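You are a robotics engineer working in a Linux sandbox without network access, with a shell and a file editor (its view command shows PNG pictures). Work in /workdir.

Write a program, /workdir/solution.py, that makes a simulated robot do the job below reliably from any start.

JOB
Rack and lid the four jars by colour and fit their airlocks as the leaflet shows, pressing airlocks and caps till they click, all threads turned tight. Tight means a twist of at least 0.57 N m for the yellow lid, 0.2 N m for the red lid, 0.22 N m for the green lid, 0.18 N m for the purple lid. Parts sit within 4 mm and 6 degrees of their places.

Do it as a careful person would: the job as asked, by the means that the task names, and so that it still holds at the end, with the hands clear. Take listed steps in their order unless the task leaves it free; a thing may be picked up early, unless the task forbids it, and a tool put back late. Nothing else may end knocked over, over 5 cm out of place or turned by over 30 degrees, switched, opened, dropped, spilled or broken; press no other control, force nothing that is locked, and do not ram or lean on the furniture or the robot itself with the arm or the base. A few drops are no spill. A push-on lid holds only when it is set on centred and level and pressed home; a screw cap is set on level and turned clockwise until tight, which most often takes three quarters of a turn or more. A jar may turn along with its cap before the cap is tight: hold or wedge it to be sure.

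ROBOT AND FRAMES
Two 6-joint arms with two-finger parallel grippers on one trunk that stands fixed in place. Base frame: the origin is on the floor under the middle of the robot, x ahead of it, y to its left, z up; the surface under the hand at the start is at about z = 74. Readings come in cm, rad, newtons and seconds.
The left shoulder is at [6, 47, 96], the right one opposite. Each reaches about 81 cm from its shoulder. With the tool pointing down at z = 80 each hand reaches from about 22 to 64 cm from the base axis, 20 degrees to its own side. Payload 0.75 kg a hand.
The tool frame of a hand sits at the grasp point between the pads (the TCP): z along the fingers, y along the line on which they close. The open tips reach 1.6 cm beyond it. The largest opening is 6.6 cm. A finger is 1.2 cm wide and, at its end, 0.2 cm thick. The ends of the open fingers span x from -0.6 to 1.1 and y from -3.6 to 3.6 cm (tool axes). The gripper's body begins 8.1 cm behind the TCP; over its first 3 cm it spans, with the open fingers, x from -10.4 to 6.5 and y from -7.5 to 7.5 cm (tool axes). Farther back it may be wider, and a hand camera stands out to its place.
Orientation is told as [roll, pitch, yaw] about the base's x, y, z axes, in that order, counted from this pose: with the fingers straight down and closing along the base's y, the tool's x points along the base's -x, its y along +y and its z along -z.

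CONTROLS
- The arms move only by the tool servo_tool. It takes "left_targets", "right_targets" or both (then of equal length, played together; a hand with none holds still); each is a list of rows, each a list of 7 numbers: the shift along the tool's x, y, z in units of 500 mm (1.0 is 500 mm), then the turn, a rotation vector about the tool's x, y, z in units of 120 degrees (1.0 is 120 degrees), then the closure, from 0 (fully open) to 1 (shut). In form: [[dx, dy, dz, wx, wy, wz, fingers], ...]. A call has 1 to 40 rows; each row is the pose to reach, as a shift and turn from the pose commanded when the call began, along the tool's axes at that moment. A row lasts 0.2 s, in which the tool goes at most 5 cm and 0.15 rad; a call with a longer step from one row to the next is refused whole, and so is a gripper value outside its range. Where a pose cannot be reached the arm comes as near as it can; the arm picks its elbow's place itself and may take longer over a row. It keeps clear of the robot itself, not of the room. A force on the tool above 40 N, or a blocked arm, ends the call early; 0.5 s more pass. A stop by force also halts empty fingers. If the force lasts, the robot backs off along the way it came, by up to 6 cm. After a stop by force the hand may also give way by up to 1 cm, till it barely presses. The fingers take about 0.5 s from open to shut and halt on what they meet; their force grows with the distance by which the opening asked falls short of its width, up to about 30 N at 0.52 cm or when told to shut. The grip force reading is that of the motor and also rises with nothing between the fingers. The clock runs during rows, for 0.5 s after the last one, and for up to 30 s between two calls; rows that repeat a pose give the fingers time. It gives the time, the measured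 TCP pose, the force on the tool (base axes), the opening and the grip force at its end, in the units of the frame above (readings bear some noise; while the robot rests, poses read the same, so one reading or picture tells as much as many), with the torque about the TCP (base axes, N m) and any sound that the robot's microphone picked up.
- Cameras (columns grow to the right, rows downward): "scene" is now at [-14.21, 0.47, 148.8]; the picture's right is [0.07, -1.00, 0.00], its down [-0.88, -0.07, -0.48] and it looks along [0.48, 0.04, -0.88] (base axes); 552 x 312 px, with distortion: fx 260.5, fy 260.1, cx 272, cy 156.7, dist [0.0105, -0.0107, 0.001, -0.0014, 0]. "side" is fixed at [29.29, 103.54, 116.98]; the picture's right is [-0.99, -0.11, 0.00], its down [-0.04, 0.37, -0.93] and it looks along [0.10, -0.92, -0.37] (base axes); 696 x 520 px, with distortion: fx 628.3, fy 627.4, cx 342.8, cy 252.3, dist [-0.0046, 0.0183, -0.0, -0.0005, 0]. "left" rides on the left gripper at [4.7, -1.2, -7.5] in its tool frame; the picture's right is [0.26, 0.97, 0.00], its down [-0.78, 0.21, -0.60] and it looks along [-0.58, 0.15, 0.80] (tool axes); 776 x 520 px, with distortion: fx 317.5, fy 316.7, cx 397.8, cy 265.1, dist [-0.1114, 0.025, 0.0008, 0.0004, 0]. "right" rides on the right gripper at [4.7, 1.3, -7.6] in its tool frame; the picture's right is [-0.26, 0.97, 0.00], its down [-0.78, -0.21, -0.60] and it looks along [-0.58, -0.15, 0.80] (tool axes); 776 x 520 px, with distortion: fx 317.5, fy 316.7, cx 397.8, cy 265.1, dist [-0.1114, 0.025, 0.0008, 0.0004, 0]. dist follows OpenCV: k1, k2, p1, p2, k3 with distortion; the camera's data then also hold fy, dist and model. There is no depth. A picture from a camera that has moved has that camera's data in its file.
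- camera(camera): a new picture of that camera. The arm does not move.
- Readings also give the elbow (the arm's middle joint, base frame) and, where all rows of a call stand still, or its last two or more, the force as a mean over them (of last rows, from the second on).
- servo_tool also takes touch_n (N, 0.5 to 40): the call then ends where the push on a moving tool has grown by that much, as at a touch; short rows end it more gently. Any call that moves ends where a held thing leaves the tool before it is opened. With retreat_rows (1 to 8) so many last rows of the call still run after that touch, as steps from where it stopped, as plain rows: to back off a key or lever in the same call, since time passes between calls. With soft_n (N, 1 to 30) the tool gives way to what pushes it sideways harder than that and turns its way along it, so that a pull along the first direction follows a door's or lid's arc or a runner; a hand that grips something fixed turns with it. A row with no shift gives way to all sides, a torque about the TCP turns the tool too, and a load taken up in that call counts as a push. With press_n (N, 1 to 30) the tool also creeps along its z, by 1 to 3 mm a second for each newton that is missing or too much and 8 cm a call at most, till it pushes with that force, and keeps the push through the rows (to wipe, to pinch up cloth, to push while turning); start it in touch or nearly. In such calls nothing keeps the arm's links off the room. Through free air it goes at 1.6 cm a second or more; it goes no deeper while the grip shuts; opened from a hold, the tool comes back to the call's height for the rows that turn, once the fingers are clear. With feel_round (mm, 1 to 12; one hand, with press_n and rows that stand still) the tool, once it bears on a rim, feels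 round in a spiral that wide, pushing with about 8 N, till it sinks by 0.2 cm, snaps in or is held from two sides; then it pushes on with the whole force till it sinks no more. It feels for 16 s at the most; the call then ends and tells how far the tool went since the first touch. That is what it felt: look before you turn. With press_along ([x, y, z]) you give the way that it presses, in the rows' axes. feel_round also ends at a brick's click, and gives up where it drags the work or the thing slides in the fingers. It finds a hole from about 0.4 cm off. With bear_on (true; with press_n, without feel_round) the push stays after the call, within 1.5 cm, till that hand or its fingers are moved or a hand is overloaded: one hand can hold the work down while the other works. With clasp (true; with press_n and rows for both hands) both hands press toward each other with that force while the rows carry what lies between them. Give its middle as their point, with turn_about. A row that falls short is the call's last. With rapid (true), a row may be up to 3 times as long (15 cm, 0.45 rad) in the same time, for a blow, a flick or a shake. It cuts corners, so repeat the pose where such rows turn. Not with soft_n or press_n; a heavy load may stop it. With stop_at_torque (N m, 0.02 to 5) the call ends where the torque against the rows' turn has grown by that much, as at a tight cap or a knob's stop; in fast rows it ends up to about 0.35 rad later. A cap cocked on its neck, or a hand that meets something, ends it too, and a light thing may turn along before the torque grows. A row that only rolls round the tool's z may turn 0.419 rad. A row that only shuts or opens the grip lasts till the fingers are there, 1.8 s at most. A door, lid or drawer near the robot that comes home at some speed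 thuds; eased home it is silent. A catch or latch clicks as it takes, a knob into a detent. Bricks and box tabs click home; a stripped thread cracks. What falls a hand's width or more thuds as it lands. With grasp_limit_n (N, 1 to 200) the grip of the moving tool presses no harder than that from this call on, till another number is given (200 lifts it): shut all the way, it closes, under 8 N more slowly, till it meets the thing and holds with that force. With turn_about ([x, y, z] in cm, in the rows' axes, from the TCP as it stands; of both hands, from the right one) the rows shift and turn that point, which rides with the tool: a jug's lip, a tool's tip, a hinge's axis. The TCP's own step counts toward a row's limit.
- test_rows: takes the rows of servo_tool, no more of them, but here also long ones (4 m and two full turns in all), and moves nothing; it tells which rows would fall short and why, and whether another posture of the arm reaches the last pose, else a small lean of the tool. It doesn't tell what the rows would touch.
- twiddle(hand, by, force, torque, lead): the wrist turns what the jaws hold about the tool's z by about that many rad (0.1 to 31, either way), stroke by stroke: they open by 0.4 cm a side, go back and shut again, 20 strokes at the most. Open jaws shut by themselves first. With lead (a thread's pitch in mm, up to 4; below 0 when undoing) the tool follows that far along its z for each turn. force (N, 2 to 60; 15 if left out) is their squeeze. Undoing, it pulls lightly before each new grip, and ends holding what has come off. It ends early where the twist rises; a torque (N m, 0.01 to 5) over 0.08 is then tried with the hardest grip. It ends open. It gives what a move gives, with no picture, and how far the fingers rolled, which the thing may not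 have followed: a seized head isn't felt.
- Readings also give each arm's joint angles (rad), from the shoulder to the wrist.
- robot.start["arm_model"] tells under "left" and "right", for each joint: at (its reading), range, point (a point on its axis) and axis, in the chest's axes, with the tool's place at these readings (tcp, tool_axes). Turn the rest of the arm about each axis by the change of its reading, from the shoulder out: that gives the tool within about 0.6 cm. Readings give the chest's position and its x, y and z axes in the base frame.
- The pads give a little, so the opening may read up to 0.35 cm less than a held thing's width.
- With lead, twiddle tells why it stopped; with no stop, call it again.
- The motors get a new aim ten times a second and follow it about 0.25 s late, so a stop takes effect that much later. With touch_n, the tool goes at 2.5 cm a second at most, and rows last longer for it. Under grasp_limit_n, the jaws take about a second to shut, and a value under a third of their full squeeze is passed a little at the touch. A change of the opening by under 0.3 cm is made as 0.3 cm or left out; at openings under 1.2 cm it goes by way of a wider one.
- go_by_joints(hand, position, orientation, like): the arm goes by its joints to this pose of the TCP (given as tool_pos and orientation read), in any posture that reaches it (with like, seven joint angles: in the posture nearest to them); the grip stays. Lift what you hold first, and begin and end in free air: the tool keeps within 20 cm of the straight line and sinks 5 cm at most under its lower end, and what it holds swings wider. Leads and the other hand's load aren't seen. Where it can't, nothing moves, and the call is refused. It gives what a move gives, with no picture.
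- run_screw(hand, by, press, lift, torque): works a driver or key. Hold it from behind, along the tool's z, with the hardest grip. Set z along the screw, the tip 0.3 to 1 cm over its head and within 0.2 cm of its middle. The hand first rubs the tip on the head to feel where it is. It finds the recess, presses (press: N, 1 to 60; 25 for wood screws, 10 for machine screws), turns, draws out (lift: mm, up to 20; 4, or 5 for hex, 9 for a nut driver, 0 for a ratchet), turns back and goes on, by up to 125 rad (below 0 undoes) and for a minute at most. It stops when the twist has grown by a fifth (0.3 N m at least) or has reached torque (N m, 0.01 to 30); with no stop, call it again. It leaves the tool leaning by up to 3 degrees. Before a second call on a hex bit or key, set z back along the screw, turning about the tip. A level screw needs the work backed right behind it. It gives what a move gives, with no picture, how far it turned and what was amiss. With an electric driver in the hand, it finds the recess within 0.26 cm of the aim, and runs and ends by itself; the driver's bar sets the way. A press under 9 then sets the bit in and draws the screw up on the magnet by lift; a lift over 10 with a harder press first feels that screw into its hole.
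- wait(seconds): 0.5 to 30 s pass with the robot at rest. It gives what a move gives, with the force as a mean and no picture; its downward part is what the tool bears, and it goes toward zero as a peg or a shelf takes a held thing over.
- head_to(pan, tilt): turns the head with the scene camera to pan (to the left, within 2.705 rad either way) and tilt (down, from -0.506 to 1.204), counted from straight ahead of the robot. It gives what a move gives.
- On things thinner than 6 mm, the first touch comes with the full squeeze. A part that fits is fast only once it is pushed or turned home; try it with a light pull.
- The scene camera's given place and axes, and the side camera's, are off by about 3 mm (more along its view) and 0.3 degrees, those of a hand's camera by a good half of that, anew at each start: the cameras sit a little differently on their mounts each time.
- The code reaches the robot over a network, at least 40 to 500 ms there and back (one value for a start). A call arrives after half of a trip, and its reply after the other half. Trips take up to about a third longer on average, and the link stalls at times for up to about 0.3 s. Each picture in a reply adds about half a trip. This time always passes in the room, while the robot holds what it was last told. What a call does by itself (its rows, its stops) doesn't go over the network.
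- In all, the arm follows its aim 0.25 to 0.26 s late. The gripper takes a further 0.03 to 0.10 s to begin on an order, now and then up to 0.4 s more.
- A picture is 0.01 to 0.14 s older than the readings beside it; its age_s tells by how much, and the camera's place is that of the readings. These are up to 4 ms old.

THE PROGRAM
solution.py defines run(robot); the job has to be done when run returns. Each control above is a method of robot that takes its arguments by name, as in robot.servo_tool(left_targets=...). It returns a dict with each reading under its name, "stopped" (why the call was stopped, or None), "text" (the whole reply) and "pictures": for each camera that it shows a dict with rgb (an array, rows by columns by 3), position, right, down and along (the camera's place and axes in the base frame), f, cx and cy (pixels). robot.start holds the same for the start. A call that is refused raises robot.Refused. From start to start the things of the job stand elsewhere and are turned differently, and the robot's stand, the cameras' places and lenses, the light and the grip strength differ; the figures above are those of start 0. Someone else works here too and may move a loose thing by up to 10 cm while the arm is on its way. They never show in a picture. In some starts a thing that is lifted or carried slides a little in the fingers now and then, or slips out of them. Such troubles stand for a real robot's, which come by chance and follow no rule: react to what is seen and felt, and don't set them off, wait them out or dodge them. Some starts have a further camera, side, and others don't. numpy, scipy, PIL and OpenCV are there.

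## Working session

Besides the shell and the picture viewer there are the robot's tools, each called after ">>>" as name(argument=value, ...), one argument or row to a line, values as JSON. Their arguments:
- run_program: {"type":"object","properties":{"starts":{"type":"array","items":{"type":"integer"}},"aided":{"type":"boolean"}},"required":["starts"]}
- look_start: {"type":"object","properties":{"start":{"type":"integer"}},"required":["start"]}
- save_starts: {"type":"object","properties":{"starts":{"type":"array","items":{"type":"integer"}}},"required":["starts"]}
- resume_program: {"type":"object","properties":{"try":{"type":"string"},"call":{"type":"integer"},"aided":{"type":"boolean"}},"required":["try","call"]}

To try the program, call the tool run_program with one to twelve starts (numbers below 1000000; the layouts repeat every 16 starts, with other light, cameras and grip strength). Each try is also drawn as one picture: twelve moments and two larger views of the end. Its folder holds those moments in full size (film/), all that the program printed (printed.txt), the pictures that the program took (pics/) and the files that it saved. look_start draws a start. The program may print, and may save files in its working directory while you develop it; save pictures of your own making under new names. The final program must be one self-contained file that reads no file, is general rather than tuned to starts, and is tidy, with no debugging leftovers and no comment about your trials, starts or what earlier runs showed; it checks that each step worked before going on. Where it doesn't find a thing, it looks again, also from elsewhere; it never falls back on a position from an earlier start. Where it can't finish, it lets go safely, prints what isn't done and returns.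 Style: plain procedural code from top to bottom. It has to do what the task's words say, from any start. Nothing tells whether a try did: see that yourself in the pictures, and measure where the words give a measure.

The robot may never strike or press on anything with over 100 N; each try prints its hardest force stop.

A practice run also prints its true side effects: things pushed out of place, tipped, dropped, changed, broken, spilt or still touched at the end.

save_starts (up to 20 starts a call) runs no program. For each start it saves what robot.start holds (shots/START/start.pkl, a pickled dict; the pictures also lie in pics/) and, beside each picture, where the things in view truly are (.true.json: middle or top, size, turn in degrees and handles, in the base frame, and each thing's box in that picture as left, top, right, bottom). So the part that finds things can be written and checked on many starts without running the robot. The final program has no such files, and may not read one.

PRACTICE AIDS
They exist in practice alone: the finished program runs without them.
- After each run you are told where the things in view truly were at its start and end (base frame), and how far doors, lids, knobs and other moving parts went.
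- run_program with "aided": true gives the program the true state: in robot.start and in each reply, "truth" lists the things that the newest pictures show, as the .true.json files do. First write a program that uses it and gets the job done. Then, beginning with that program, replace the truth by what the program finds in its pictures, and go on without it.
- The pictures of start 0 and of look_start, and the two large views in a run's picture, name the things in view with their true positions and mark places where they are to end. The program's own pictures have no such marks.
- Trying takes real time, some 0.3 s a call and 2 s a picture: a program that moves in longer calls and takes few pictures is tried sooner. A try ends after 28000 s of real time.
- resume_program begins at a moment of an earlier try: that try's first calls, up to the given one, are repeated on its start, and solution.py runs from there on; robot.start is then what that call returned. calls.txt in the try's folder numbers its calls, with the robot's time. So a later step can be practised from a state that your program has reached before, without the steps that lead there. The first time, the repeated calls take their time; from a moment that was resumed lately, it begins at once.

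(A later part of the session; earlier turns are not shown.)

```bash
cd /workdir && cat src/a_basics.py src/b_shapes.py src/f_motion.py
```

```text
"""Racks four jars by colour, screws their lids on and fits airlocks, floats and dust caps.

Lengths are in cm, angles in rad. A pose is a 4 x 4 matrix in the base frame.
"""
import cv2
import numpy as np

UP = np.array([0.0, 0.0, 1.0])
DEG = np.pi / 180
HANDS = ("left", "right")
OTHER = {"left": "right", "right": "left"}
COLOURS = ("yellow", "red", "green", "purple")
TABLE_Z = 74.0


# ---------------------------------------------------------------- geometry

def unit(v):
    v = np.asarray(v, float)
    return v / (np.linalg.norm(v, axis=-1, keepdims=True) + 1e-12)


def norm(v):
    return np.linalg.norm(v, axis=-1)


def turn(vector):
    return cv2.Rodrigues(np.asarray(vector, float))[0]


def turn_vector(rotation):
    sine = np.array([rotation[2, 1] - rotation[1, 2], rotation[0, 2] - rotation[2, 0],
                     rotation[1, 0] - rotation[0, 1]]) / 2
    cosine = (np.trace(rotation) - 1) / 2
    if cosine < -0.99:
        return cv2.Rodrigues(np.ascontiguousarray(rotation))[0].ravel()
    return unit(sine) * np.arctan2(norm(sine), cosine)


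def angle_between(a, b):
    return np.arctan2(norm(np.cross(a, b)), np.dot(a, b))


def turn_onto(a, b):
    """The shortest rotation that takes direction a to direction b."""
    axis = np.cross(a, b)
    if norm(axis) < 1e-6:
        axis = np.cross(a, [0.6, 0.8, 0.01])
    return turn(unit(axis) * angle_between(a, b))


def pose(position, rotation=None):
    result = np.eye(4)
    result[:3, 3] = position
    if rotation is not None:
        result[:3, :3] = rotation
    return result


def inverse(frame):
    return pose(-frame[:3, :3].T @ frame[:3, 3], frame[:3, :3].T)


def to_outer(frame, points):
    return np.asarray(points) @ frame[:3, :3].T + frame[:3, 3]


def to_inner(frame, points):
    return (np.asarray(points) - frame[:3, 3]) @ frame[:3, :3]


def shifted(frame, shift):
    return pose(frame[:3, 3] + shift, frame[:3, :3])


def nudged(frame, step):
    """The frame after a shift step[:3] and a turn step[3:] about its own origin."""
    return pose(frame[:3, 3] + step[:3], turn(step[3:]) @ frame[:3, :3])


def step_between(a, b):
    return np.r_[b[:3, 3] - a[:3, 3], turn_vector(b[:3, :3] @ a[:3, :3].T)]


def turned_about(frame, point, vector):
    rotation = turn(vector)
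    return pose(point + rotation @ (frame[:3, 3] - point), rotation @ frame[:3, :3])


def ramp(value, low, high):
    return np.clip((value - low) / (high - low), 0, 1)


# ---------------------------------------------------------------- the arms' kinematics

TOOL_DOWN = np.diag([-1.0, 1.0, -1.0])
SHOULDER = {"left": np.array([6.0, 47.0, 96.0]), "right": np.array([6.0, -47.0, 96.0])}
JOINT_SIGN = {"left": np.array([-1, 1, 1, -1, 1, -1]), "right": np.ones(6)}
JOINT_AXIS = (2, 1, 1, 2, 1, 2)
LINKS = np.array([[0, 0, 0], [5.95, 0, 30], [0, 0, 20], [0, 0, 10], [0, 0, 10.48], [0, 0, 9.5]])
JOINT_LOW = np.array([-3.054, -1.815, 0.035, -3.054, -1.833, -3.054])
JOINT_HIGH = np.array([3.054, 1.222, 3.107, 3.054, 2.199, 3.054])


def arm_chain(hand, angles):
    """The tool's pose, and a point on and the direction of each joint's axis."""
    point, rotation, points, axes = SHOULDER[hand], np.eye(3), [], []
    for angle, axis, link in zip(angles, JOINT_AXIS, LINKS):
        points.append(point)
        axes.append(rotation[:, axis])
        rotation = rotation @ turn(np.eye(3)[axis] * angle)
        point = point + rotation @ link
    return pose(point, rotation), np.array(points), np.array(axes)


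def tool_at(hand, angles):
    return arm_chain(hand, angles)[0]


def jacobian(hand, angles):
    tool, points, axes = arm_chain(hand, angles)
    return np.r_[np.cross(axes, tool[:3, 3] - points).T, axes.T]


def angles_for(hand, tools):
    """Joint angles (elbow up, wrist bent down) for one or many tool poses; nan where out of reach."""
    upper, fore, bend = np.hypot(5.95, 30), 30.0, np.arctan2(5.95, 30)
    wrist = tools[..., :3, 3] - 19.98 * tools[..., :3, 2] - SHOULDER[hand]
    cosine = (norm(wrist) ** 2 - upper ** 2 - fore ** 2) / (2 * upper * fore)
    elbow = np.arccos(np.where(abs(cosine) <= 1, cosine, np.nan))
    waist = np.arctan2(wrist[..., 1], wrist[..., 0])
    lift = (np.arctan2(norm(wrist[..., :2]), wrist[..., 2])
            - np.arctan2(fore * np.sin(elbow), upper + fore * cosine))
    pitch = lift + elbow
    out = np.stack([np.cos(waist), np.sin(waist), 0 * waist], -1)
    forearm = np.stack([out * np.cos(pitch)[..., None] - UP * np.sin(pitch)[..., None], np.cross(UP, out),
                        out * np.sin(pitch)[..., None] + UP * np.cos(pitch)[..., None]], -2)
    m = forearm @ tools[..., :3, :3]
    return np.stack([waist, lift - bend, elbow + bend, np.arctan2(m[..., 1, 2], m[..., 0, 2]),
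                     np.arccos(np.clip(m[..., 2, 2], -1, 1)), np.arctan2(m[..., 2, 1], -m[..., 2, 0])], -1)


def read_pose(reading, hand):
    roll, pitch, yaw = reading[hand + "_orientation"]
    rotation = turn([0, 0, yaw]) @ turn([0, pitch, 0]) @ turn([roll, 0, 0]) @ TOOL_DOWN
    return pose(reading[hand + "_tool_pos"], rotation)


def read_angles(reading, hand):
    return np.array(reading[hand + "_joint angles"])[[0, 1, 3, 4, 5, 6]] * JOINT_SIGN[hand]


# ---------------------------------------------------------------- what the things look like
# A shape has its origin in its middle and its z along its axis. An edge point is a row of
# position, tangent, the normals of the two faces that meet there, the direction out of the
# marked region, the cue when it is an outline, the cue when both faces show, and its own number.

CUES = ("none", "own", "crease", "darker", "brighter", "line", "pale line", "greyer", "hole", "pale", "any") + COLOURS
CUE = {name: number for number, name in enumerate(CUES)}
SOCKET_X = dict(zip(COLOURS, (-13.5, -4.5, 4.5, 13.5)))
SOCKET_Y = 0.6


def edge_rows(points, tangents, face_a, face_b, outward, outline, inner):
    columns = np.broadcast_arrays(points, tangents, face_a, face_b, outward)
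    return np.hstack([*columns, np.tile([CUE[outline], CUE[inner]], (len(points), 1))])


def ring(radius, z, face_a, face_b, outward, outline, inner, count=36, x=0.0, y=0.0):
    """A circular edge; faces and outward are given as (radial, axial)."""
    angle = np.arange(count) * 2 * np.pi / count
    radial = np.c_[np.cos(angle), np.sin(angle), 0 * angle]
    a, b, out = (radial * v[0] + UP * v[1] for v in (face_a, face_b, outward))
    return edge_rows(radial * radius + [x, y, z], np.cross(UP, radial), a, b, out, outline, inner)


def straight(start, end, face_a, face_b, outward, outline, inner, spacing):
    count = max(2, int(norm(end - start) / spacing))
    points = start + np.outer((np.arange(count) + 1) / (count + 1), end - start)
    return edge_rows(points, unit(end - start), face_a, face_b, outward, outline, inner)


def rectangle_sides(middle, half_x, half_y):
    for out in np.array([[1.0, 0, 0], [0, 1, 0], [-1, 0, 0], [0, -1, 0]]):
        centre, along = middle + out * [half_x, half_y, 0], np.cross(UP, out) * [half_x, half_y, 0]
        yield centre - along, centre + along, out


def wooden_top(middle, half_x, half_y):
    return [straight(a, b, UP, out, out - UP, "darker", "brighter", 1.2)
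            for a, b, out in rectangle_sides(np.array(middle), half_x, half_y)]


def drum_edges(radius, low, high):
    return [ring(radius, high - 0.05, (0, 1), (1, 0), (1, -1), "own", "crease"),
            ring(radius, low, (0, -1), (1, 0), (1, 1), "own", "none")]


def rack_edges():
    edges = wooden_top([0, 0, 1.8], 18, 5)
    for colour, x in SOCKET_X.items():
        edges.append(ring(2.95, 1.8, (0, 1), (0, 1), (1, 0), "none", "darker", 24, x, SOCKET_Y))
        edges += [straight(a, b, UP, UP, out, "none", colour, 0.7)
                  for a, b, out in rectangle_sides(np.array([x, -3.82, 1.82]), 2.6, 0.87)]
    return edges


def shape(edges, flanks=(), drums=(), boxes=()):
    """flanks: (radius, z, radius, z, cue); drums: (radius, low, high); boxes: (middle, half sizes)."""
    rows = np.vstack([np.c_[edge, np.full(len(edge), number)] for number, edge in enumerate(edges)])
    radius = max([drum[0] for drum in drums] + [norm(box[1][:2]) for box in boxes])
    half = max([drum[2] for drum in drums] + [box[1][2] for box in boxes[:1]])
    return {"edges": rows, "flanks": flanks, "drums": drums, "boxes": boxes, "radius": radius, "half": half}


BAND = [ring(2.81, 1.88, (1, 0), (1, 0), (0, 1), "none", "own", 48), ring(2.81, -0.3, (1, 0), (1, 0), (0, -1), "none", "own", 48)]
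LID_HEIGHT = 5.2
SHAPES = {
    "rack": shape(rack_edges(), boxes=[([0, 0, 0], [18, 5, 1.8])]),
    "board": shape(wooden_top([0, 0, 0.5], 11.7, 12.9), boxes=[([0, 0, 0], [11.7, 12.9, 0.5])]),
    "holder": shape(wooden_top([0, 0, 0.5], 11.7, 12.9)
                    + [ring(0.5, 3.5, (0, 1), (0, 1), (1, 0), "none", "darker", 8, x, 8.5) for x in (-8.7, -2.9, 2.9, 8.7)],
                    boxes=[([0, 0, 0], [11.7, 12.9, 0.5]), ([0, 8.5, 2], [11.05, 1.7, 1.5])]),
    "jar": shape(BAND + [ring(2.08, 5.48, (0, 0), (0, 0), (1, 0), "none", "line")],
                 flanks=[(2.81, -0.2, 2.81, 1.8, "own")], drums=[(2.8, -5.5, 3.4), (2.3, 3.4, 5.5)]),
    "lidded jar": shape(BAND + drum_edges(2.585, 4.25, 5.85), drums=[(2.8, -5.5, 3.4), (2.6, 4.25, 5.85)],
                        flanks=[(2.81, -0.2, 2.81, 1.8, "own"), (2.58, 4.35, 2.58, 5.75, "own")]),
    "lid": shape(drum_edges(2.585, -0.95, 0.65)
                 + [ring(1.04, 0.95, (0, 1), (1, 0), (1, 0), "hole", "none", 24),
                    ring(1.04, 0.7, (0, 1), (1, 0), (1, -1), "none", "hole", 24)],
                 flanks=[(2.58, -0.85, 2.58, 0.55, "own")], drums=[(2.6, -0.95, 0.65), (1.0, 0.65, 0.95)]),
    "airlock": shape([ring(1.58, 1.7, (1, 0), (1, 0), (0, 1), "none", "line", 48),
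                      ring(1.58, 4.5, (0, 1), (1, 0), (1, -1), "greyer", "none"),
                      ring(1.51, 4.55, (0, 1), (0, 1), (1, 0), "none", "pale line"),
                      ring(0.35, -4.5, (0, -1), (1, 0), (1, 1), "greyer", "none", 12)],
                     flanks=[(1.53, -0.6, 1.53, 4.3, "greyer"), (0.85, -1.9, 1.6, -0.85, "greyer"),
                             (0.35, -4.4, 0.47, -2.0, "greyer")],
                     drums=[(1.6, -0.9, 4.5), (1.0, -1.8, -0.9), (0.4, -4.5, -1.8)]),
    "float": shape(drum_edges(1.06, -1.7, 1.7), flanks=[(1.05, -1.6, 1.05, 1.6, "own")], drums=[(1.1, -1.7, 1.7)]),
    "cap": shape([ring(1.88, 0.56, (0, 1), (1, 0), (1, -1), "pale", "any", 54),
                  ring(1.85, -0.6, (0, -1), (1, 0), (1, 1), "any", "any")], drums=[(1.9, -0.6, 0.6)]),
}
COLOUR_MIDDLE = {"jar": 0.8, "lidded jar": LID_HEIGHT, "lid": 0.0, "airlock": 1.1, "float": 0.0, "cap": 0.0}
SURE_MATCH = {"rack": 0.5, "board": 0.4, "holder": 0.4, "jar": 0.52, "lid": 0.62, "airlock": 0.5, "float": 0.65, "cap": 0.7}
FIRST_MATCH = {**SURE_MATCH, "cap": 0.88, "lidded jar": 0.55}

# One finger as two convex pieces: x, distance outward from its tip's inner face, z.
FINGER = (np.array([[0.85, 0, 1.9], [-0.2, 0, 1.8], [0.85, 0.25, 1.9], [-2.1, 0.65, -5.2], [2.0, 0.5, -3.6],
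                    [2.0, 2.3, -3.6], [-2.1, 3.0, -5.2]]),
          np.array([[2.0, 0.5, -3.6], [2.0, 2.3, -3.6], [2.65, 0.65, -4.7], [2.65, 3.0, -4.7], [2.6, 3.2, -5.6],
                    [1.9, 3.4, -7.3], [1.9, 0.75, -7.3], [-2.1, 0.65, -5.2], [-2.1, 0.75, -7.3]]))


# ---------------------------------------------------------------- moving
# The joints are soft springs with friction. Their torques tell how far each lags behind its command,
# so commands are led ahead by what friction and a wanted push will take.

STIFFNESS = np.array([180.0, 143.0, 280.0, 55.0, 110.0, 30.0])
FRICTION = np.array([0.38, 2.2, 1.55, 0.11, 0.33, 0.06])
UNBORNE = np.array([0.0, 0.45, 0.15, 0.0, 0.0, 0.0])
SAG = np.array([0.0, 0.002, 0.0015, 0.008, 0.008, 0.0])
FULL_OPENING = 6.6


def push_torques(hand, angles, push):
    """The joint torques with which the tool pushes down by so many N."""
    return -push * jacobian(hand, angles)[2] / 100


def motor_torques(hand):
    angles, push = ARM[hand]["angles"], ARM[hand]["push"]
    _, points, axes = arm_chain(hand, angles)
    force, moment = ROBOT["reading"][hand + "_ft_force"] - push * UP, ROBOT["reading"][hand + "_wrist_torque"]
    return push_torques(hand, angles, push) - np.cross(axes, points[4] - points) @ force / 100 - axes @ moment


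def command_for(hand, angles, torques):
    return tool_at(hand, angles + torques / STIFFNESS - SAG * gravity_load(hand, angles))


def spring_torques(hand):
    """The joint torques that the lag behind the command tells."""
    angles = ARM[hand]["angles"]
    return np.nan_to_num(angles_for(hand, ARM[hand]["command"]) - angles + SAG * gravity_load(hand, angles)) * STIFFNESS


def reckon_command(hand, added_doubt):
    """Blends the command as it was sent with the one that the torques tell."""
    arm = ARM[hand]
    felt = command_for(hand, arm["angles"], motor_torques(hand))
    doubt = arm["doubt"] + added_doubt
    gain = doubt / (doubt + (300 if arm["push"] or arm["bound"] else 1))
    arm.update(command=nudged(arm["command"], gain * step_between(arm["command"], felt)), doubt=doubt * (1 - gain))


def send_commands(commands, **options):
    """One servo call for one hand or both; steps that are too long are split. False if it was stopped."""
    rows = {hand: [ARM[hand]["command"]] for hand in commands}
    for poses in zip(*commands.values()):
        steps = [step_between(rows[hand][-1], command) for hand, command in zip(commands, poses)]
        parts = int(max(max(norm(step[:3]) / 4.8, norm(step[3:]) / 0.145) for step in steps)) + 1
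        for hand, step in zip(commands, steps):
            rows[hand] += [nudged(rows[hand][-1], step * (i + 1) / parts) for i in range(parts)]
    for hand, poses in rows.items():
        options[hand + "_targets"] = [[*map(float, np.r_[step[:3, 3] / 50, turn_vector(step[:3, :3]) / (120 * DEG)]),
                                       ARM[hand]["closure"]] for step in inverse(poses[0]) @ poses[1:41]]
    reading = ROBOT["robot"].servo_tool(**options)
    ROBOT["heard"] += reading["text"]
    take_reading(reading)
    for hand, poses in rows.items():
        moved = step_between(poses[0], poses[-1])
        ARM[hand]["command"] = poses[:41][-1]
        reckon_command(hand, 0.4 + (norm(moved[:3]) / 15) ** 2 + norm(moved[3:]) ** 2)
    if reading["stopped"]:
        for hand in HANDS:
            ARM[hand]["push"] = 0.0
            reckon_command(hand, 1e6)
    return not reading["stopped"]


def commands_along(hand, path, pushes):
    """Commanded poses that lead the soft arm along true joint angles while it pushes down so hard."""
    last = ARM[hand]["angles"]
    side = np.clip((spring_torques(hand) + UNBORNE) / FRICTION, -1, 1) * (ARM[hand]["push"] == 0)
    commands = []
    for angles, push in zip(path, pushes):
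        motor = angles - joint_error(hand, angles)
        side = np.clip(side + (motor - last) / 0.0015, -1, 1)
        torques = push_torques(hand, angles, push) if push else side * FRICTION - UNBORNE
        commands.append(command_for(hand, motor, torques))
        last = motor
    return commands + [commands[-1] if pushes[-1] else command_for(hand, last, -UNBORNE)]


def follow(paths, rest=1, push=0.0):
    """Leads the hands along paths of true joint angles. False if that is impossible or was stopped."""
    if any(np.isnan(path).any() for path in paths.values()):
        return False
    count = max(len(path) for path in paths.values()) + rest
    commands = {}
    for hand, path in paths.items():
        pushes = ARM[hand]["push"] + (push - ARM[hand]["push"]) * ramp(np.arange(count), -1, min(3, count - 1))
        commands[hand] = np.array(commands_along(hand, list(path) + [path[-1]] * (count - len(path)), pushes))
        ARM[hand]["push"] = push
    return all(send_commands({hand: poses[rows] for hand, poses in commands.items()})
               for rows in np.array_split(np.arange(count + 1), count // 24 + 1))


def goal_angles(hand, tools):
    """The true joint angles at which the hand truly has these poses."""
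    return angles_for(hand, inverse(base_error(hand)) @ tools)


def line_path(hand, start, end, speed):
    """Joint angles along a straight line at about this many cm a second."""
    step = step_between(start, end)
    count = int(max(norm(step[:3]) / (0.2 * speed), norm(step[3:]) / min(0.1, 0.025 * speed))) + 1
    return goal_angles(hand, np.array([nudged(start, step * (i + 1) / count) for i in range(count)]))


def go_straight(hand, goal, speed=10.0, rest=1, push=0.0):
    return follow({hand: line_path(hand, ARM[hand]["tool"], goal, speed)}, rest, push)


def settle(hand, goal, within=0.08, tries=3):
    """Repeats small corrections till the hand rests at the goal."""
    for _ in range(tries):
        miss = step_between(ARM[hand]["tool"], goal)
        if norm(miss[:3] * [1, 1, 0.5]) < within and norm(miss[3:]) < 0.15 * within:
            break
        go_straight(hand, goal, 3.0, 2)


def set_opening(hand, opening):
    ARM[hand]["closure"] = float(np.clip(1 - opening / FULL_OPENING, 0, 1))
    send_commands({hand: [ARM[hand]["command"]]})


def joint_path(hand, start, end, speed=18.0):
    probes = [tool_at(hand, start + (end - start) * s) for s in np.linspace(0, 1, 7)]
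    steps = np.array([step_between(a, b) for a, b in zip(probes, probes[1:])])
    count = int(6 * max(norm(steps[:, :3]).max() / (0.2 * speed), norm(steps[:, 3:]).max() / 0.12)) + 1
    return start + (end - start) * np.c_[np.r_[0.3, 1:count + 1] / count]
```

```bash
cd /workdir && cat src/g_space.py src/h_look.py src/i_plan.py
```

```text
# ---------------------------------------------------------------- keeping clear
# A hand is a set of balls: x, y, z in its tool frame, and radius.

BODY = np.array([[x, y, -9.6, 2.3] for x in (-1.5, 1.5) for y in (-6, -3, 0, 3, 6)]
                + [[5.4, y, -8.4, 2.0] for y in (-1.3, 1.3)]
                + [[0, 0, -13, 3.9], [0, 0, -16.5, 3.9], [0, 0, -20, 4.5], [-4.5, 0, -13.5, 2.6], [-8, 0, -12.8, 3.8]])
FINGER_SLICES = np.array([[1.7, 0.55, 0.0, 0.3], [0.7, 0.85, 0.1, 0.7], [-0.5, 1.2, 0.2, 1.2], [-2.0, 1.5, 0.35, 1.8],
                          [-3.6, 1.9, 0.5, 2.4], [-5.2, 2.4, 0.65, 3.1], [-7.0, 2.2, 0.75, 3.4]])
PLATFORM = {"drums": [], "boxes": [([-19.5, 0, 70], [40, 70, 13.3])]}
ENOUGH_ROOM = 2.5


def hand_balls(opening):
    fingers = [[0.3 + across * half, side * (opening / 2 + out), z, 0] for z, half, inner, outer in FINGER_SLICES
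               for side in (-1, 1) for across, out in ((-1, inner), (1, inner), (-1, outer), (0, outer), (1, outer))]
    return np.vstack([fingers, BODY])


def surface_points(kind):
    angle = np.arange(12) * np.pi / 6
    points = [np.c_[radius * np.cos(angle), radius * np.sin(angle), 0 * angle + z]
              for radius, low, high in SHAPES[kind]["drums"] for z in np.linspace(low, high, int((high - low) / 2) + 2)]
    for middle, half in SHAPES[kind]["boxes"]:
        points += [np.linspace(a, b, int(norm(b - a)) + 1) for z in (0.5 - half[2], half[2])
                   for a, b, _ in rectangle_sides(middle + z * UP, *half[:2])]
    return np.vstack(points)


def distance_to(solid, points):
    """How far points, given in a shape's own frame, lie outside it."""
    beyond = [abs(points - middle) - half for middle, half in solid["boxes"]]
    beyond += [np.stack([norm(points[..., :2]) - radius, abs(points[..., 2] - (low + high) / 2) - (high - low) / 2], -1)
               for radius, low, high in solid["drums"]]
    return np.min([norm(np.maximum(b, 0)) + np.minimum(b.max(-1), 0) for b in beyond], 0)


def room_around(points, radii, ignore=()):
    """For each set of balls, the least distance to the furniture and to the things at rest."""
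    room = np.full(points.shape[:-1], ENOUGH_ROOM) + radii
    solids = [(SHAPES[thing["kind"]], thing["pose"]) for thing in known_things()
              if thing["name"] not in ignore and not hand_holding(thing)]
    for solid, frame in solids + FURNITURE + [(PLATFORM, np.eye(4))]:
        reach = np.hypot(solid.get("radius", np.inf), solid.get("half", 0)) + room
        near = (abs(points[..., 1] - frame[1, 3]) < reach) & (abs(points[..., 0] - frame[0, 3]) < reach)
        if near.any():
            room[near] = np.minimum(room[near], distance_to(solid, to_inner(frame, points[near])))
    return (room - radii).min(-1)


def placed_balls(tools, balls):
    return balls[:, :3] @ np.swapaxes(tools[..., :3, :3], -1, -2) + tools[..., None, :3, 3]


def clearance(tools, balls, ignore=()):
    points = placed_balls(tools, balls)
    return np.minimum(room_around(points, balls[:, 3], ignore), (points[..., 2] - balls[:, 3]).min(-1) - TABLE_Z)


def laden_balls(hand):
    loads = [to_outer(inverse(ARM[hand]["tool"]) @ thing["pose"], surface_points(thing["kind"]))
             for thing in known_things() if hand_holding(thing) == hand]
    return np.vstack([hand_balls(ARM[hand]["opening"])] + [np.c_[load, np.zeros(len(load))] for load in loads])


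def posture_cost(hand, tools):
    """How awkward each pose is for the arm; infinite where it can't be held."""
    angles = goal_angles(hand, tools)
    stretch = norm(tools[..., :3, 3] - 19.98 * tools[..., :3, 2] - SHOULDER[hand])
    fold = angles[..., 4] - 0.6 * np.minimum(np.cos(angles[..., 5]), 0)
    fine = ((angles > JOINT_LOW + 0.22) & (angles < JOINT_HIGH - [0.1, 0.07, 0.1, 0.7, 0.2, 0.22])).all(-1)
    fine &= (angles[..., 4] > 0.36) & (stretch < 58.7) & (fold < 2.2)
    cost = (np.maximum(stretch - 51, 0) / 3.5) ** 2 + 2 * ramp(-angles[..., 4], -0.65, -0.36) + 0.06 * angles[..., 5] ** 2
    return np.where(fine, cost, np.inf)


def pointing(heading, tilt):
    """The tool's axes when it points down, leant by tilt toward the heading, its camera on the near side."""
    return turn([0, 0, heading]) @ turn([0, -tilt, 0]) @ TOOL_DOWN


def raised_angles(hand, tool, height):
    inward = unit((SHOULDER[hand] - tool[:3, 3]) * [1, 1, 0])
    tools = np.array([shifted(tool, (height - tool[2, 3]) * UP + inward * back) for back in range(25)])
    return goal_angles(hand, tools[np.argmax(posture_cost(hand, tools) < 5)])


def travel(hand, goal, speed=18.0):
    """Moves to the goal by the lowest route that keeps clear of everything."""
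    tool, balls = ARM[hand]["tool"], laden_balls(hand)
    start, end = true_angles(hand), goal_angles(hand, goal)
    ends = np.array([tool, goal])
    heights = max(tool[2, 3], goal[2, 3]) + np.array([0, 3, 6, 10, 14, 19])
    routes = [[start, end]] + [[start, raised_angles(hand, tool, z), raised_angles(hand, goal, z), end] for z in heights]
    room_at_ends, tried = clearance(ends, balls), []
    for stops in routes:
        if not np.isnan(stops).any():
            path = np.vstack([joint_path(hand, a, b, speed) for a, b in zip(stops, stops[1:])])
            tools = np.array([tool_at(hand, angles) for angles in np.r_[path, (path[1:] + path[:-1]) / 2]])
            wanted = (room_at_ends - 0.3 + 0.25 * norm(tools[:, None, :3, 3] - ends[:, :3, 3])).min(1)
            tried.append(((clearance(tools, balls) - np.minimum(wanted, 2.0)).min(), path))
            if tried[-1][0] >= 0:
                break
    margin, path = max(tried, key=lambda route: route[0], default=(-np.inf, None))
    return margin > -1.2 and follow({hand: path})


def park(hand):
    side = np.sign(SHOULDER[hand][1])
    spot = pose([28, 50 * side, 105], pointing(0, 0.1))
    return norm(ARM[hand]["tool"][:3, 3] - spot[:3, 3]) < 6 or travel(hand, spot, 22)


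def go_to_see(hand, point, distance, slant=25, swing=0):
    """Puts the hand's camera so far from the point; it looks down at about this slant and swing, in degrees."""
    bearing = np.arctan2(*(point - SHOULDER[hand])[1::-1])
    turns = np.array([[a, b] for a in range(-90, 91, 15) for b in range(-20, 51, 10)])
    spot = ARM[hand]["mount"][:3, 3] * [1, 0, 1] + distance * np.array([-0.28, 0, 0.96])
    tools = np.array([pose(point, pointing(bearing + a * DEG, b * DEG)) @ pose(-spot) for a, b in turns])
    cost = posture_cost(hand, tools) + (((turns - [swing, slant - 16]) / [25, 12]) ** 2).sum(1)
    cost += 40 * (ENOUGH_ROOM - clearance(tools, laden_balls(hand)))
    return cost.min() < 60 and park(OTHER[hand]) and travel(hand, tools[np.argmin(cost)])


# ---------------------------------------------------------------- looking and searching

VIEW_ANGLES = ((28, 0), (35, 55), (35, -55), (8, 0))


def refit(view, thing):
    """Tries to find a thing near where it was believed, after a nudge or a slip in the fingers."""
    steps = [np.zeros(6)]
    if thing["on"] in HANDS:
        across, closing, along = ARM[thing["on"]]["tool"][:3, :3].T
        lever = thing["pose"][:3, 3] - to_outer(ARM[thing["on"]]["tool"], [0.3, 0, 1])
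        steps += [angle * np.r_[np.cross(closing, lever), closing] for angle in (-1.0, -0.6, -0.3, 0.3, 0.6, 1.0)]
        steps += [np.r_[0.7 * way, 0, 0, 0] for way in (across, -across, along, -UP)]
    doubt = spread(1.0, 0.02, 0.001, 0.06) if thing["kind"] in CARRIERS else spread(0.6, 0.5, 0.15, 0.15)
    best = max((fit_alone(view, thing, nudged(thing["pose"], step), doubt, (22, 12, 6, 3)) for step in steps),
               key=lambda fit: fit["match"] * fit["share"] ** 0.3)
    if best["match"] > max(SURE_MATCH[thing["kind"]], thing["match"] + 0.1) and best["share"] > 0.6 * thing["share"]:
        set_thing(thing, best["pose"], doubt / 2, thing["on"])
        correct_belief(view, [thing])
        rate(view, thing)


def lose(thing):
    """Gives up the belief about a thing and about all that it carries; only a screwed-on lid stays with its jar."""
    for other in known_things():
        if other["on"] == thing["name"] and other["kind"] == "lid" and other["fitted"]:
            other["known"] = False
        elif other["on"] == thing["name"]:
            lose(other)
    thing.update(known=False, fitted=False, tight=False, on=None, local=thing["pose"])


def vouched_for(thing, things):
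    """Whether something that is fitted on this thing is seen in its place."""
    return any(other["on"] == thing["name"] and other["fitted"]
               and ((other["share"] > 0.3 and other["match"] > 0.6) or vouched_for(other, things)) for other in things)


def look(hand, roughly=False):
    """Takes a picture with the hand's camera and brings the belief up to date with it."""
    view = take_view(hand)
    if roughly:
        align_roughly(view)
    BELIEF["cov"][SLOTS[hand], SLOTS[hand]] += np.diag((0.01 * ARM_SPREAD) ** 2)
    things = [thing for thing in known_things()
              if norm(thing["pose"][:3, 3] - view["frame"][:3, 3]) < 36 + SHAPES[thing["kind"]]["radius"]]
    for thing in things:
        if thing["kind"] in CARRIERS:
            loosen(thing, spread(0.02, 0, 0, 0.001))
        elif not thing["fitted"] or thing["on"] in HANDS:
            loosen(thing, spread(0.02, 0.02, 0.003, 0.003) * (2.5 if thing["on"] in HANDS else 1))
    correct_belief(view, things)
    for thing in things:
        rate(view, thing)
    for thing in things:
        sure = SURE_MATCH[thing["kind"]]
        if (thing["fitted"] and thing["on"] not in HANDS) or vouched_for(thing, things):
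            continue
        if thing["share"] > 0.25 and thing["match"] < sure:
            refit(view, thing)
        if thing["kind"] == "rack" and thing["share"] > 0.3 and thing["match"] < 0.5 * sure:
            find_carrier(view, thing, thing["pose"][1, 3] + np.arange(-12, 12, 0.8))
        elif thing["kind"] not in CARRIERS and thing["on"] is None:
            check_way_up(view, thing)
            if thing["share"] > 0.55 and thing["match"] < 0.55 * sure:
                lose(thing)
    find_parts(view)
    return view


def nearer_hand(point):
    return min(HANDS, key=lambda hand: norm(point - SHOULDER[hand]))


def look_at(point, turn_of_view=0, distance=26):
    hand = nearer_hand(point)
    return go_to_see(hand, point, distance, *VIEW_ANGLES[turn_of_view % len(VIEW_ANGLES)]) and look(hand)


def overview(pan=0.1, tilt=1.0):
    for hand in HANDS:
        park(hand)
        ARM[hand]["closure"] = 0.0
    take_reading(ROBOT["robot"].head_to(pan=pan, tilt=tilt))
    return take_view("scene")


def search(kinds):
    """Looks closely wherever the head's picture shows a missing part's colour, then all over the table."""
    scene = overview()
    holder, rack = THINGS["holder"]["pose"], THINGS["rack"]["pose"]
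    sweep = [to_outer(holder, [x, 12, 1]) for x in (-5, 6)] + [to_outer(rack, [x, 3, 2]) for x in (-10, 10)]
    grid = ground_grid(np.arange(30, 75, 14), np.arange(-60, 80, 17), TABLE_Z + 2).reshape(-1, 3)
    visits = []
    while missing_parts(kinds) and len(visits) < 40:
        missing = missing_parts(kinds)
        hints = [point_at_height(scene, middle, TABLE_Z + (6 if thing["kind"] == "jar" else 2)) for thing in missing
                 for middle, _, _ in colour_patches(scene, unexplained(scene, thing), thing["kind"])[:3]]
        home = missing[0]["pose"] if missing[0]["pose"][2, 3] else THINGS["board" if missing[0]["colour"] in COLOURS else "holder"]["pose"]
        spots = [(point, 0) for point in hints] + [(home[:3, 3], 0.9)]
        spots += [(point, 1 + norm(point - home[:3, 3]) / 60) for point in sweep]
        spots += [(point, 1.3 + norm(point - home[:3, 3]) / 60) for point in grid[table_margin(grid) > 3]]
        counts = [sum(norm(point - visit) < 5 for visit in visits) for point, _ in spots]
        choice = int(np.argmin([0.7 * count + delay for count, (_, delay) in zip(counts, spots)]))
        visits.append(spots[choice][0])
        look_at(visits[-1], counts[choice] + 3 * (choice > len(hints)))
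    return not missing_parts(kinds)


def survey():
    """Finds the table and the rack, learns both arms' errors from views of the rack, and finds all parts."""
    for kind in CARRIERS:
        add_thing(kind, kind, "wood")
    for kind, colour in (("lid", None), ("jar", None), ("float", "blue"), ("airlock", "clear"), ("cap", "white")):
        for number, own in enumerate(COLOURS):
            add_thing(f"{kind} {number + 1}" if colour else f"{own} {kind}", kind, colour or own)
    rack = THINGS["rack"]
    for pan, tilt in ((0.1, 1.0), (0.4, 0.9), (-0.3, 0.9)):
        scene = overview(pan, tilt)
        find_carrier(scene, rack, np.arange(-30, 40, 0.8))
        if rack["known"]:
            break
    else:
        return False
    find_table(scene)
    for name, side in (("board", 1), ("holder", -1)):
        find_carrier(scene, THINGS[name], rack["pose"][1, 3] + side * np.arange(20, 50, 0.8))
    for hand, side, board in (("right", 1, THINGS["holder"]), ("left", -1, THINGS["board"])):
        for slant, swing in ((25, 0), (35, 55), (15, -55)):
            go_to_see(hand, to_outer(rack["pose"], [6 * side, 0, 2]), 28, slant, swing)
            look(hand, roughly=True)
        for depth, slant, swing in ((-5, 20, 0), (11, 20, 25 * side)) if board["known"] else ():
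            go_to_see(hand, to_outer(board["pose"], [3 * side, depth, 2]), 29, slant, swing)
            look(hand)
    if missing_parts(PARTS):
        search(PARTS)
    return True


def make_sure_of(thing):
    """Looks at a lying part from other sides till it is clear which end is its top."""
    for turn_of_view in (1, 2, 0, 3):
        if thing["known"] and thing["pose"][2, 2] < 0.6 and thing["way_up"] < 0.9:
            look_at(thing["pose"][:3, 3], turn_of_view, 23)


# ---------------------------------------------------------------- choosing grasps
# A grip is a height on the part's axis, how far beyond the TCP that point lies, the width there,
# and 1 if the fingers close on the part's ends instead of its sides.
# A hold is the tool's pose in the part's frame; it may be spun freely about the part's axis.
# A place has the pose of the part in it and, unless it is flat ground, the thing whose mouth takes the part.

GRIPS = {"jar": [(4.6, 1.0, 4.4, 0), (1.6, 0.6, 5.6, 0)], "lidded jar": [(5.35, 1.0, 5.2, 0), (1.6, 0.6, 5.6, 0)],
         "lid": [(0.15, 1.05, 5.2, 0)], "cap": [(0.3, 1.15, 3.8, 0)],
         "airlock": [(2.8, 0.9, 3.2, 0), (1.0, 0.9, 3.2, 0), (-3.3, 1.15, 0.8, 0)],
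         "float": [(0.6, 1.1, 2.15, 0), (-1.1, 1.1, 2.15, 0), (0.0, 1.3, 3.4, 1)]}
LOWEST_TIPS = {"jar": 3.0, "lid": -1.2, "airlock": -1.0, "float": -0.5, "cap": -1.0}
SLANTS = np.array([-135, -120, -105, -90, -70, -50, -30, -15, 0, 15, 25, 35, 45, 55, 70, 90, 105, 120, 135]) * DEG
SPINS = np.array([pose(0, turn(angle * UP)) for angle in np.arange(24) * 15 * DEG])
SEAT_DEPTH = {"jar": 2.6, "lid": 0.75, "airlock": 2.4, "float": 1.2, "cap": 0.93}
DETOUR = 12.0
ON_ITS_SIDE = {"jar": 4, "lid": 25, "airlock": 4, "float": 4, "cap": 25}


def mouth_of(place):
    return to_outer(THINGS[place["on"]]["pose"], place["mouth"])


def seat_in(parent, kind, colour=None):
    mouth = [SOCKET_X[colour], SOCKET_Y, 1.8] if kind == "jar" else SHAPES[parent["kind"]]["half"] * UP
    place = {"on": parent["name"], "mouth": mouth}
    return dict(place, pose=pose(mouth_of(place) + (SHAPES[kind]["half"] - SEAT_DEPTH[kind]) * UP))


def part_on(parent, kind):
    return next((thing for thing in known_things() if thing["on"] == parent["name"] and thing["kind"] == kind), None)


def with_riders(thing):
    return [other["name"] for other in known_things() if thing["name"] in (other["name"], other["on"])]


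def grips_of(thing):
    return GRIPS["lidded jar" if is_lidded(thing) else thing["kind"]]


def grasp_costs(hand, tools, opening, ignore):
    """How awkward and how cramped the hand is at each pose."""
    cost = posture_cost(hand, tools) + (tools[..., 2, 1] / 0.35) ** 2 + 4 * ramp(tools[..., 2, 2], -0.9, -0.4) ** 2
    cost[(tools[..., 2, 2] > -0.45) | (abs(tools[..., 2, 1]) > 0.6)] = np.inf
    fine = np.isfinite(cost)
    if fine.any():
        balls = hand_balls(opening)
        room, room_above = (clearance(pose(rise * UP) @ tools[fine], balls, ignore) for rise in (0, 0.8))
        liftable = np.isfinite(posture_cost(hand, pose(4 * UP) @ tools[fine]))
        cramped = 3 * ramp(-room_above, -0.9, 0) ** 2 + 4 * ramp(-room, -0.4, 0) ** 2 + 100 * ramp(-room, -0.05, 0.35) ** 0.5
        cost[fine] += np.where((room > -0.35) & liftable, cramped, np.inf)
    return cost


def sight_cost(hand, kind, holds):
    """How badly the hand's camera sees a part held like this go into its seat."""
    cameras = holds @ ARM[hand]["mount"]
    line = unit(-(SHAPES[kind]["half"] + 0.5) * UP - cameras[..., :3, 3])
    off_middle = np.arccos((line * cameras[..., :3, 2]).sum(-1)) / DEG
    slant = np.arctan2(-holds[..., 2, 0], -holds[..., 2, 2]) / DEG
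    cost = ((slant - (20 if kind == "jar" else 28)) / 14) ** 2 + (kind != "jar") * (np.maximum(off_middle - 36, 0) / 3) ** 2
    return np.where((slant > -12) & (slant < 66) & (holds[..., 2, :] @ [0.3, 0, 1.7, 1] > LOWEST_TIPS[kind]), cost, np.inf)


def costs_at(place, hand, thing, holds, opening):
    """For each hold, the least cost of the hand with the part in this place, and the tool's pose for it."""
    tools = place["pose"] @ SPINS @ holds[:, None]
    cost = grasp_costs(hand, tools, opening, with_riders(thing) + [place["on"]])
    if "mouth" in place:
        cost += sight_cost(hand, thing["kind"], holds)[:, None]
    return cost.min(1), tools[np.arange(len(holds)), cost.argmin(1)]


def holds_for(grip, aside):
    height, beyond, _, by_ends = grip
    offset = pose([aside * by_ends - 0.3, aside * (1 - by_ends), -beyond])
    return np.array([pose(height * UP, turn([90 * DEG * by_ends, 0, 0]) @ pointing(0, slant)) @ offset for slant in SLANTS])


def all_costs_at(place, thing, gap=0.8, aside=0.0):
    """costs_at for each hand, grip and slant."""
    found = [[costs_at(place, hand, thing, holds_for(grip, aside), min(grip[2] + 2 * gap, FULL_OPENING))
              for grip in grips_of(thing)] for hand in HANDS]
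    cost, tools = (np.array([[pair[i] for pair in row] for row in found]) for i in (0, 1))
    if thing["kind"] == "jar" and place["pose"][2, 2] < 0.8:
        cost[:, 0] = np.inf
    if thing["kind"] == "airlock":
        cost[:, 2, abs(SLANTS) < 65 * DEG] = np.inf
    return cost, tools


def free_spots(thing):
    """A few roomy, flat spots: handy for the left arm, for the right one, and for both."""
    grid = ground_grid(np.arange(28, 60, 1.5), np.arange(-60, 70, 1.5), TABLE_Z).reshape(-1, 3)
    grid = grid[table_margin(grid) > 8]
    size = max(SHAPES[thing["kind"]]["half"], SHAPES[thing["kind"]]["radius"])
    for board in known_things():
        if board["kind"] in ("board", "holder"):
            grid[(abs(to_inner(board["pose"], grid)[:, :2]) < np.array([11.7, 12.9]) - size - 1).all(1), 2] += 1
    circle, ignore = np.array(leaning_axes(90 * DEG, 16)), with_riders(thing)
    clear = [room_around(grid[:, None] + radius * circle + 0.9 * UP, 0, ignore) > 0.8 for radius in np.arange(0, size + 6, 1.0)]
    room = np.cumprod(clear, 0).sum(0) - 1 - size
    left, right = (norm((grid - SHOULDER[hand])[:, :2]) for hand in HANDS)
    spots = []
    for cost in [abs(left - 38) + 0.15 * right, abs(right - 38) + 0.15 * left] + [np.maximum(left, right)] * 3:
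        cost = np.where(room >= 1, cost - 2.5 * room, np.inf)
        for spot in spots:
            cost[norm(grid - spot) < 5] = np.inf
        if np.isfinite(cost.min()):
            spots.append(grid[np.argmin(cost)])
    return spots


def stopovers(thing, goal):
    """Places where the part can be put down to be taken anew."""
    kind = thing["kind"]
    places = [{"on": None, "pose": pose(spot + resting_height(kind, axis) * UP, turn_onto(UP, axis))}
              for spot in free_spots(thing) for axis in [UP] * (kind != "airlock") + leaning_axes(90 * DEG, 8)]
    if kind == "airlock":
        lids = [lid for lid in known_things() if lid["tight"] and lid["name"] != goal["on"]]
        places += [seat_in(lid, kind) for lid in lids if (part_on(lid, kind) or thing) is thing]
    return places


def routes_to(thing, goal):
    """The stopovers with the cost from each on to the goal, and the cost to the goal from each grasp."""
    places = stopovers(thing, goal)
    direct = onward = all_costs_at(goal, thing, 0.5)[0]
    costs = [all_costs_at(place, thing)[0] for place in places]
    for _ in range(3):
        for place, cost in zip(places, costs):
            place["onward"] = DETOUR + ON_ITS_SIDE[thing["kind"]] * (place["pose"][2, 2] < 0.5) + (cost + onward).min()
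        onward = np.min([direct] + [place["onward"] + cost for place, cost in zip(places, costs)], 0)
    return places, onward


def best_grasp(thing, onward):
    """The best way to take a part. In a tight spot the fingers open less, and one passes closer than the other."""
    options = []
    tight = [(0.5, aside, spin, 8) for aside in (-0.28, 0.28) for spin in (-5, 0, 5)]
    for gap, aside, spin, extra in [(1.0, 0, 0, 0), (0.55, 0, 0, 2), (0.55, 0, 7.5, 2)] + tight:
        cost, tools = all_costs_at({"on": None, "pose": thing["pose"] @ pose(0, turn(spin * DEG * UP))}, thing, gap, aside)
        cost = cost + extra + onward + thing.get("failures", 0)
        index = np.unravel_index(np.argmin(cost), cost.shape)
        width = grips_of(thing)[index[1]][2]
        options.append({"cost": cost[index], "index": index, "hand": HANDS[index[0]], "width": width,
                        "opening": min(width + 2 * gap, FULL_OPENING), "hold": inverse(thing["pose"]) @ tools[index]})
        if cost[index] < 8:
            break
    return min(options, key=lambda option: option["cost"])


def best_place(hand, thing, goal, places):
    """Where to take the held part, as it really sits in the fingers, and the tool's pose there."""
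    options = []
    for place in [goal] + places:
        cost, tools = costs_at(place, hand, thing, inverse(thing["local"])[None], ARM[hand]["opening"] + 1)
        options.append((cost[0] + place.get("onward", 0), place, tools[0]))
    return min(options, key=lambda option: option[0])
```

```bash
cd /workdir && cat an.py o.py; ls runs | tail -15; ./o.py 015 8 545 600
```

```text
#!/usr/bin/env python3
"""an.py run [starts]: anomalies, one paragraph a start"""
import sys,re,glob
run=int(sys.argv[1]);S=sys.argv[2:] or sorted((d.split('start')[1] for d in glob.glob(f'/workdir/runs/{run:03d}_start*')),key=int)
for s in S:
    out=[];tw=[];cur=''
    for l in open(f'/workdir/runs/{run:03d}_start{s}/out.txt'):
        m=re.match(r'\s*(\d+)\s+(\d+)( +)(.*)',l)
        if not m: continue
        c,t,sp,x=m.groups();n=re.search(r'(\w+ \w+)\(',x);n=n.group(1).replace(' ','') if n else ''
        if x.startswith('>enter'): c0=int(c);cur=n
        elif x.startswith('<enter') and (int(c)-c0>14 or 'False' in x): out.append(f'{c0}:enter {cur} {int(c)-c0}c'+' FAIL'*('False' in x))
        elif x.startswith('<twist_felt'): tw.append(float(x.split()[-1]))
        elif x.startswith('<twist_tight'): out.append(f'{c}:tw{len(tw)} {min(tw[-2:] or [0])}-{max(tw or [0])}'+' FAIL'*('True' not in x));tw=[]
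        elif x.startswith('<lose'): out.append(f'{c}:lose {n}')
        elif x.startswith('>search'): t0=int(t)
        elif x.startswith('<search') and (int(t)-t0>30): out.append(f'{c}:search {int(t)-t0}s {x.split()[-1]}')
        elif x.startswith('!!') and 'snap' not in x: out.append(f'{c}:!!'+(re.search(r'heard: \w+',x) or re.search(r'at \d+ N|blocked',x) or [x[:40]])[0])
        elif x.startswith('<best_place') and '= ' in x and '@None' in x.split('= ')[1]: out.append(f'{c}:via {n}')
        elif x.startswith('<best_place') and '= inf' in x: out.append(f'{c}:noplace {n}')
        elif x.startswith('<pick') and x.endswith('None'): out.append(f'{c}:nopick')
        elif x.startswith('<best_grasp') and 'cinf' in x: out.append(f'{c}:nograsp {n}')
        elif re.match(r'<(sits_in|press_home|float_is_in|travel|follow|reach_round|run_down).*False',x) or x.startswith(('>set_aside','shut False','>nudge','>straighten')): out.append(f'{c}:{x.split()[0].strip("<>")} {n}')
        elif x.startswith('END'): out.append(f'{t}s {x[:x.index("]")+1]}')
        elif x.startswith('Traceback'): out.append('CRASH')
    o=[a for a,b in zip(out,['']+out) if a.split(':',1)[-1]!=b.split(':',1)[-1]]
    print(f'== {s}:','; '.join(o[:34]+['...'+o[-1]]*(len(o)>34)))
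#!/usr/bin/env python3
"""o.py run start [from to] [-l]  compact log"""
import sys,re
a=[x for x in sys.argv[1:] if x[0]!='-'];L='-l' in sys.argv
lo,hi=(int(a[2]),int(a[3])) if len(a)>2 else (0,99999)
for l in open(f'/workdir/runs/{int(a[0]):03d}_start{a[1]}/out.txt'):
    m=re.match(r'\s*(\d+)\s+(\d+)( +)(.*)',l)
    if not m:
        if hi==99999 and ('Error' in l or 'solution.py' in l and ', in g' not in l): print(l.strip()[-60:])
        continue
    c,t,sp,s=m.groups()
    if not lo<=int(c)<=hi: continue
    if not L:
        if s.startswith(('look','<best_grasp','>enter','>put','refit','<accept')) or re.search(r'^<(sits_in|enter|put|float_is_in|press_home).*= True',s) or s.startswith('shut True') or re.search(r'<pick.*= (left|right)',s) or ('sits_in' in s and '0.85 = False' in s): continue
        s=re.sub(r' m\d\.\d\d s\d\.\d\d','',s)
    if s.startswith('<best_place'): s='place'+s[s.rindex('='):]
    if s.startswith('<accept'): s='found'+s[len(s)//2+4:-7]
    s=re.sub(r'(\d\d\.\d)\d',r'\1',s).replace('0.','.') if 0 else re.sub(r'(\d\d\.\d)\d',r'\1',s)
    print(c,t,re.sub(r' +',' ',s)[:170])
014_start4
014_start5
014_start7
014_start8
014_start9
015_start1
015_start10
015_start11
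015_start13
015_start14
015_start15
015_start2
015_start3
015_start6
015_start8
546 939 >fit_one airlock
546 939 >bring airlock 2(53.2,-18.2,79.9) t0 err(-0.03,0.06,0.15) T0 @red lid(32.4,15.7,88.6) t0 
557 958 place= 3.78 @red lid(32.4,15.7,88.6) t0 (32.3,15.5,90.8)
571 978 !! stopped in row 5 (right hand): the force on the tool passed its limit at 40 N (the readings are from after the stop); the commanded pose is now the measured one ['hear
571 979 <follow 5 17 = False
574 983 >fit_one airlock
574 983 >bring airlock 4(68.4,-34.7,75.6) t90 @green lid(32.6,6.72,88.7) t0 
582 1001 <reach_round right airlock 4(68.3,-34.6,75.8) t90 grasp right g1 sl45 c4.8 o5.2 = False
585 1004 <pick airlock 4(68.3,-34.6,75.8) t90 = None
585 1004 >fit_one airlock
585 1004 >bring airlock 4(68.3,-34.6,75.8) t90 @green lid(32.6,6.71,88.7) t0 
595 1017 place= 3.57 @green lid(32.6,6.71,88.7) t0 (32.1,6.44,92.4)
```

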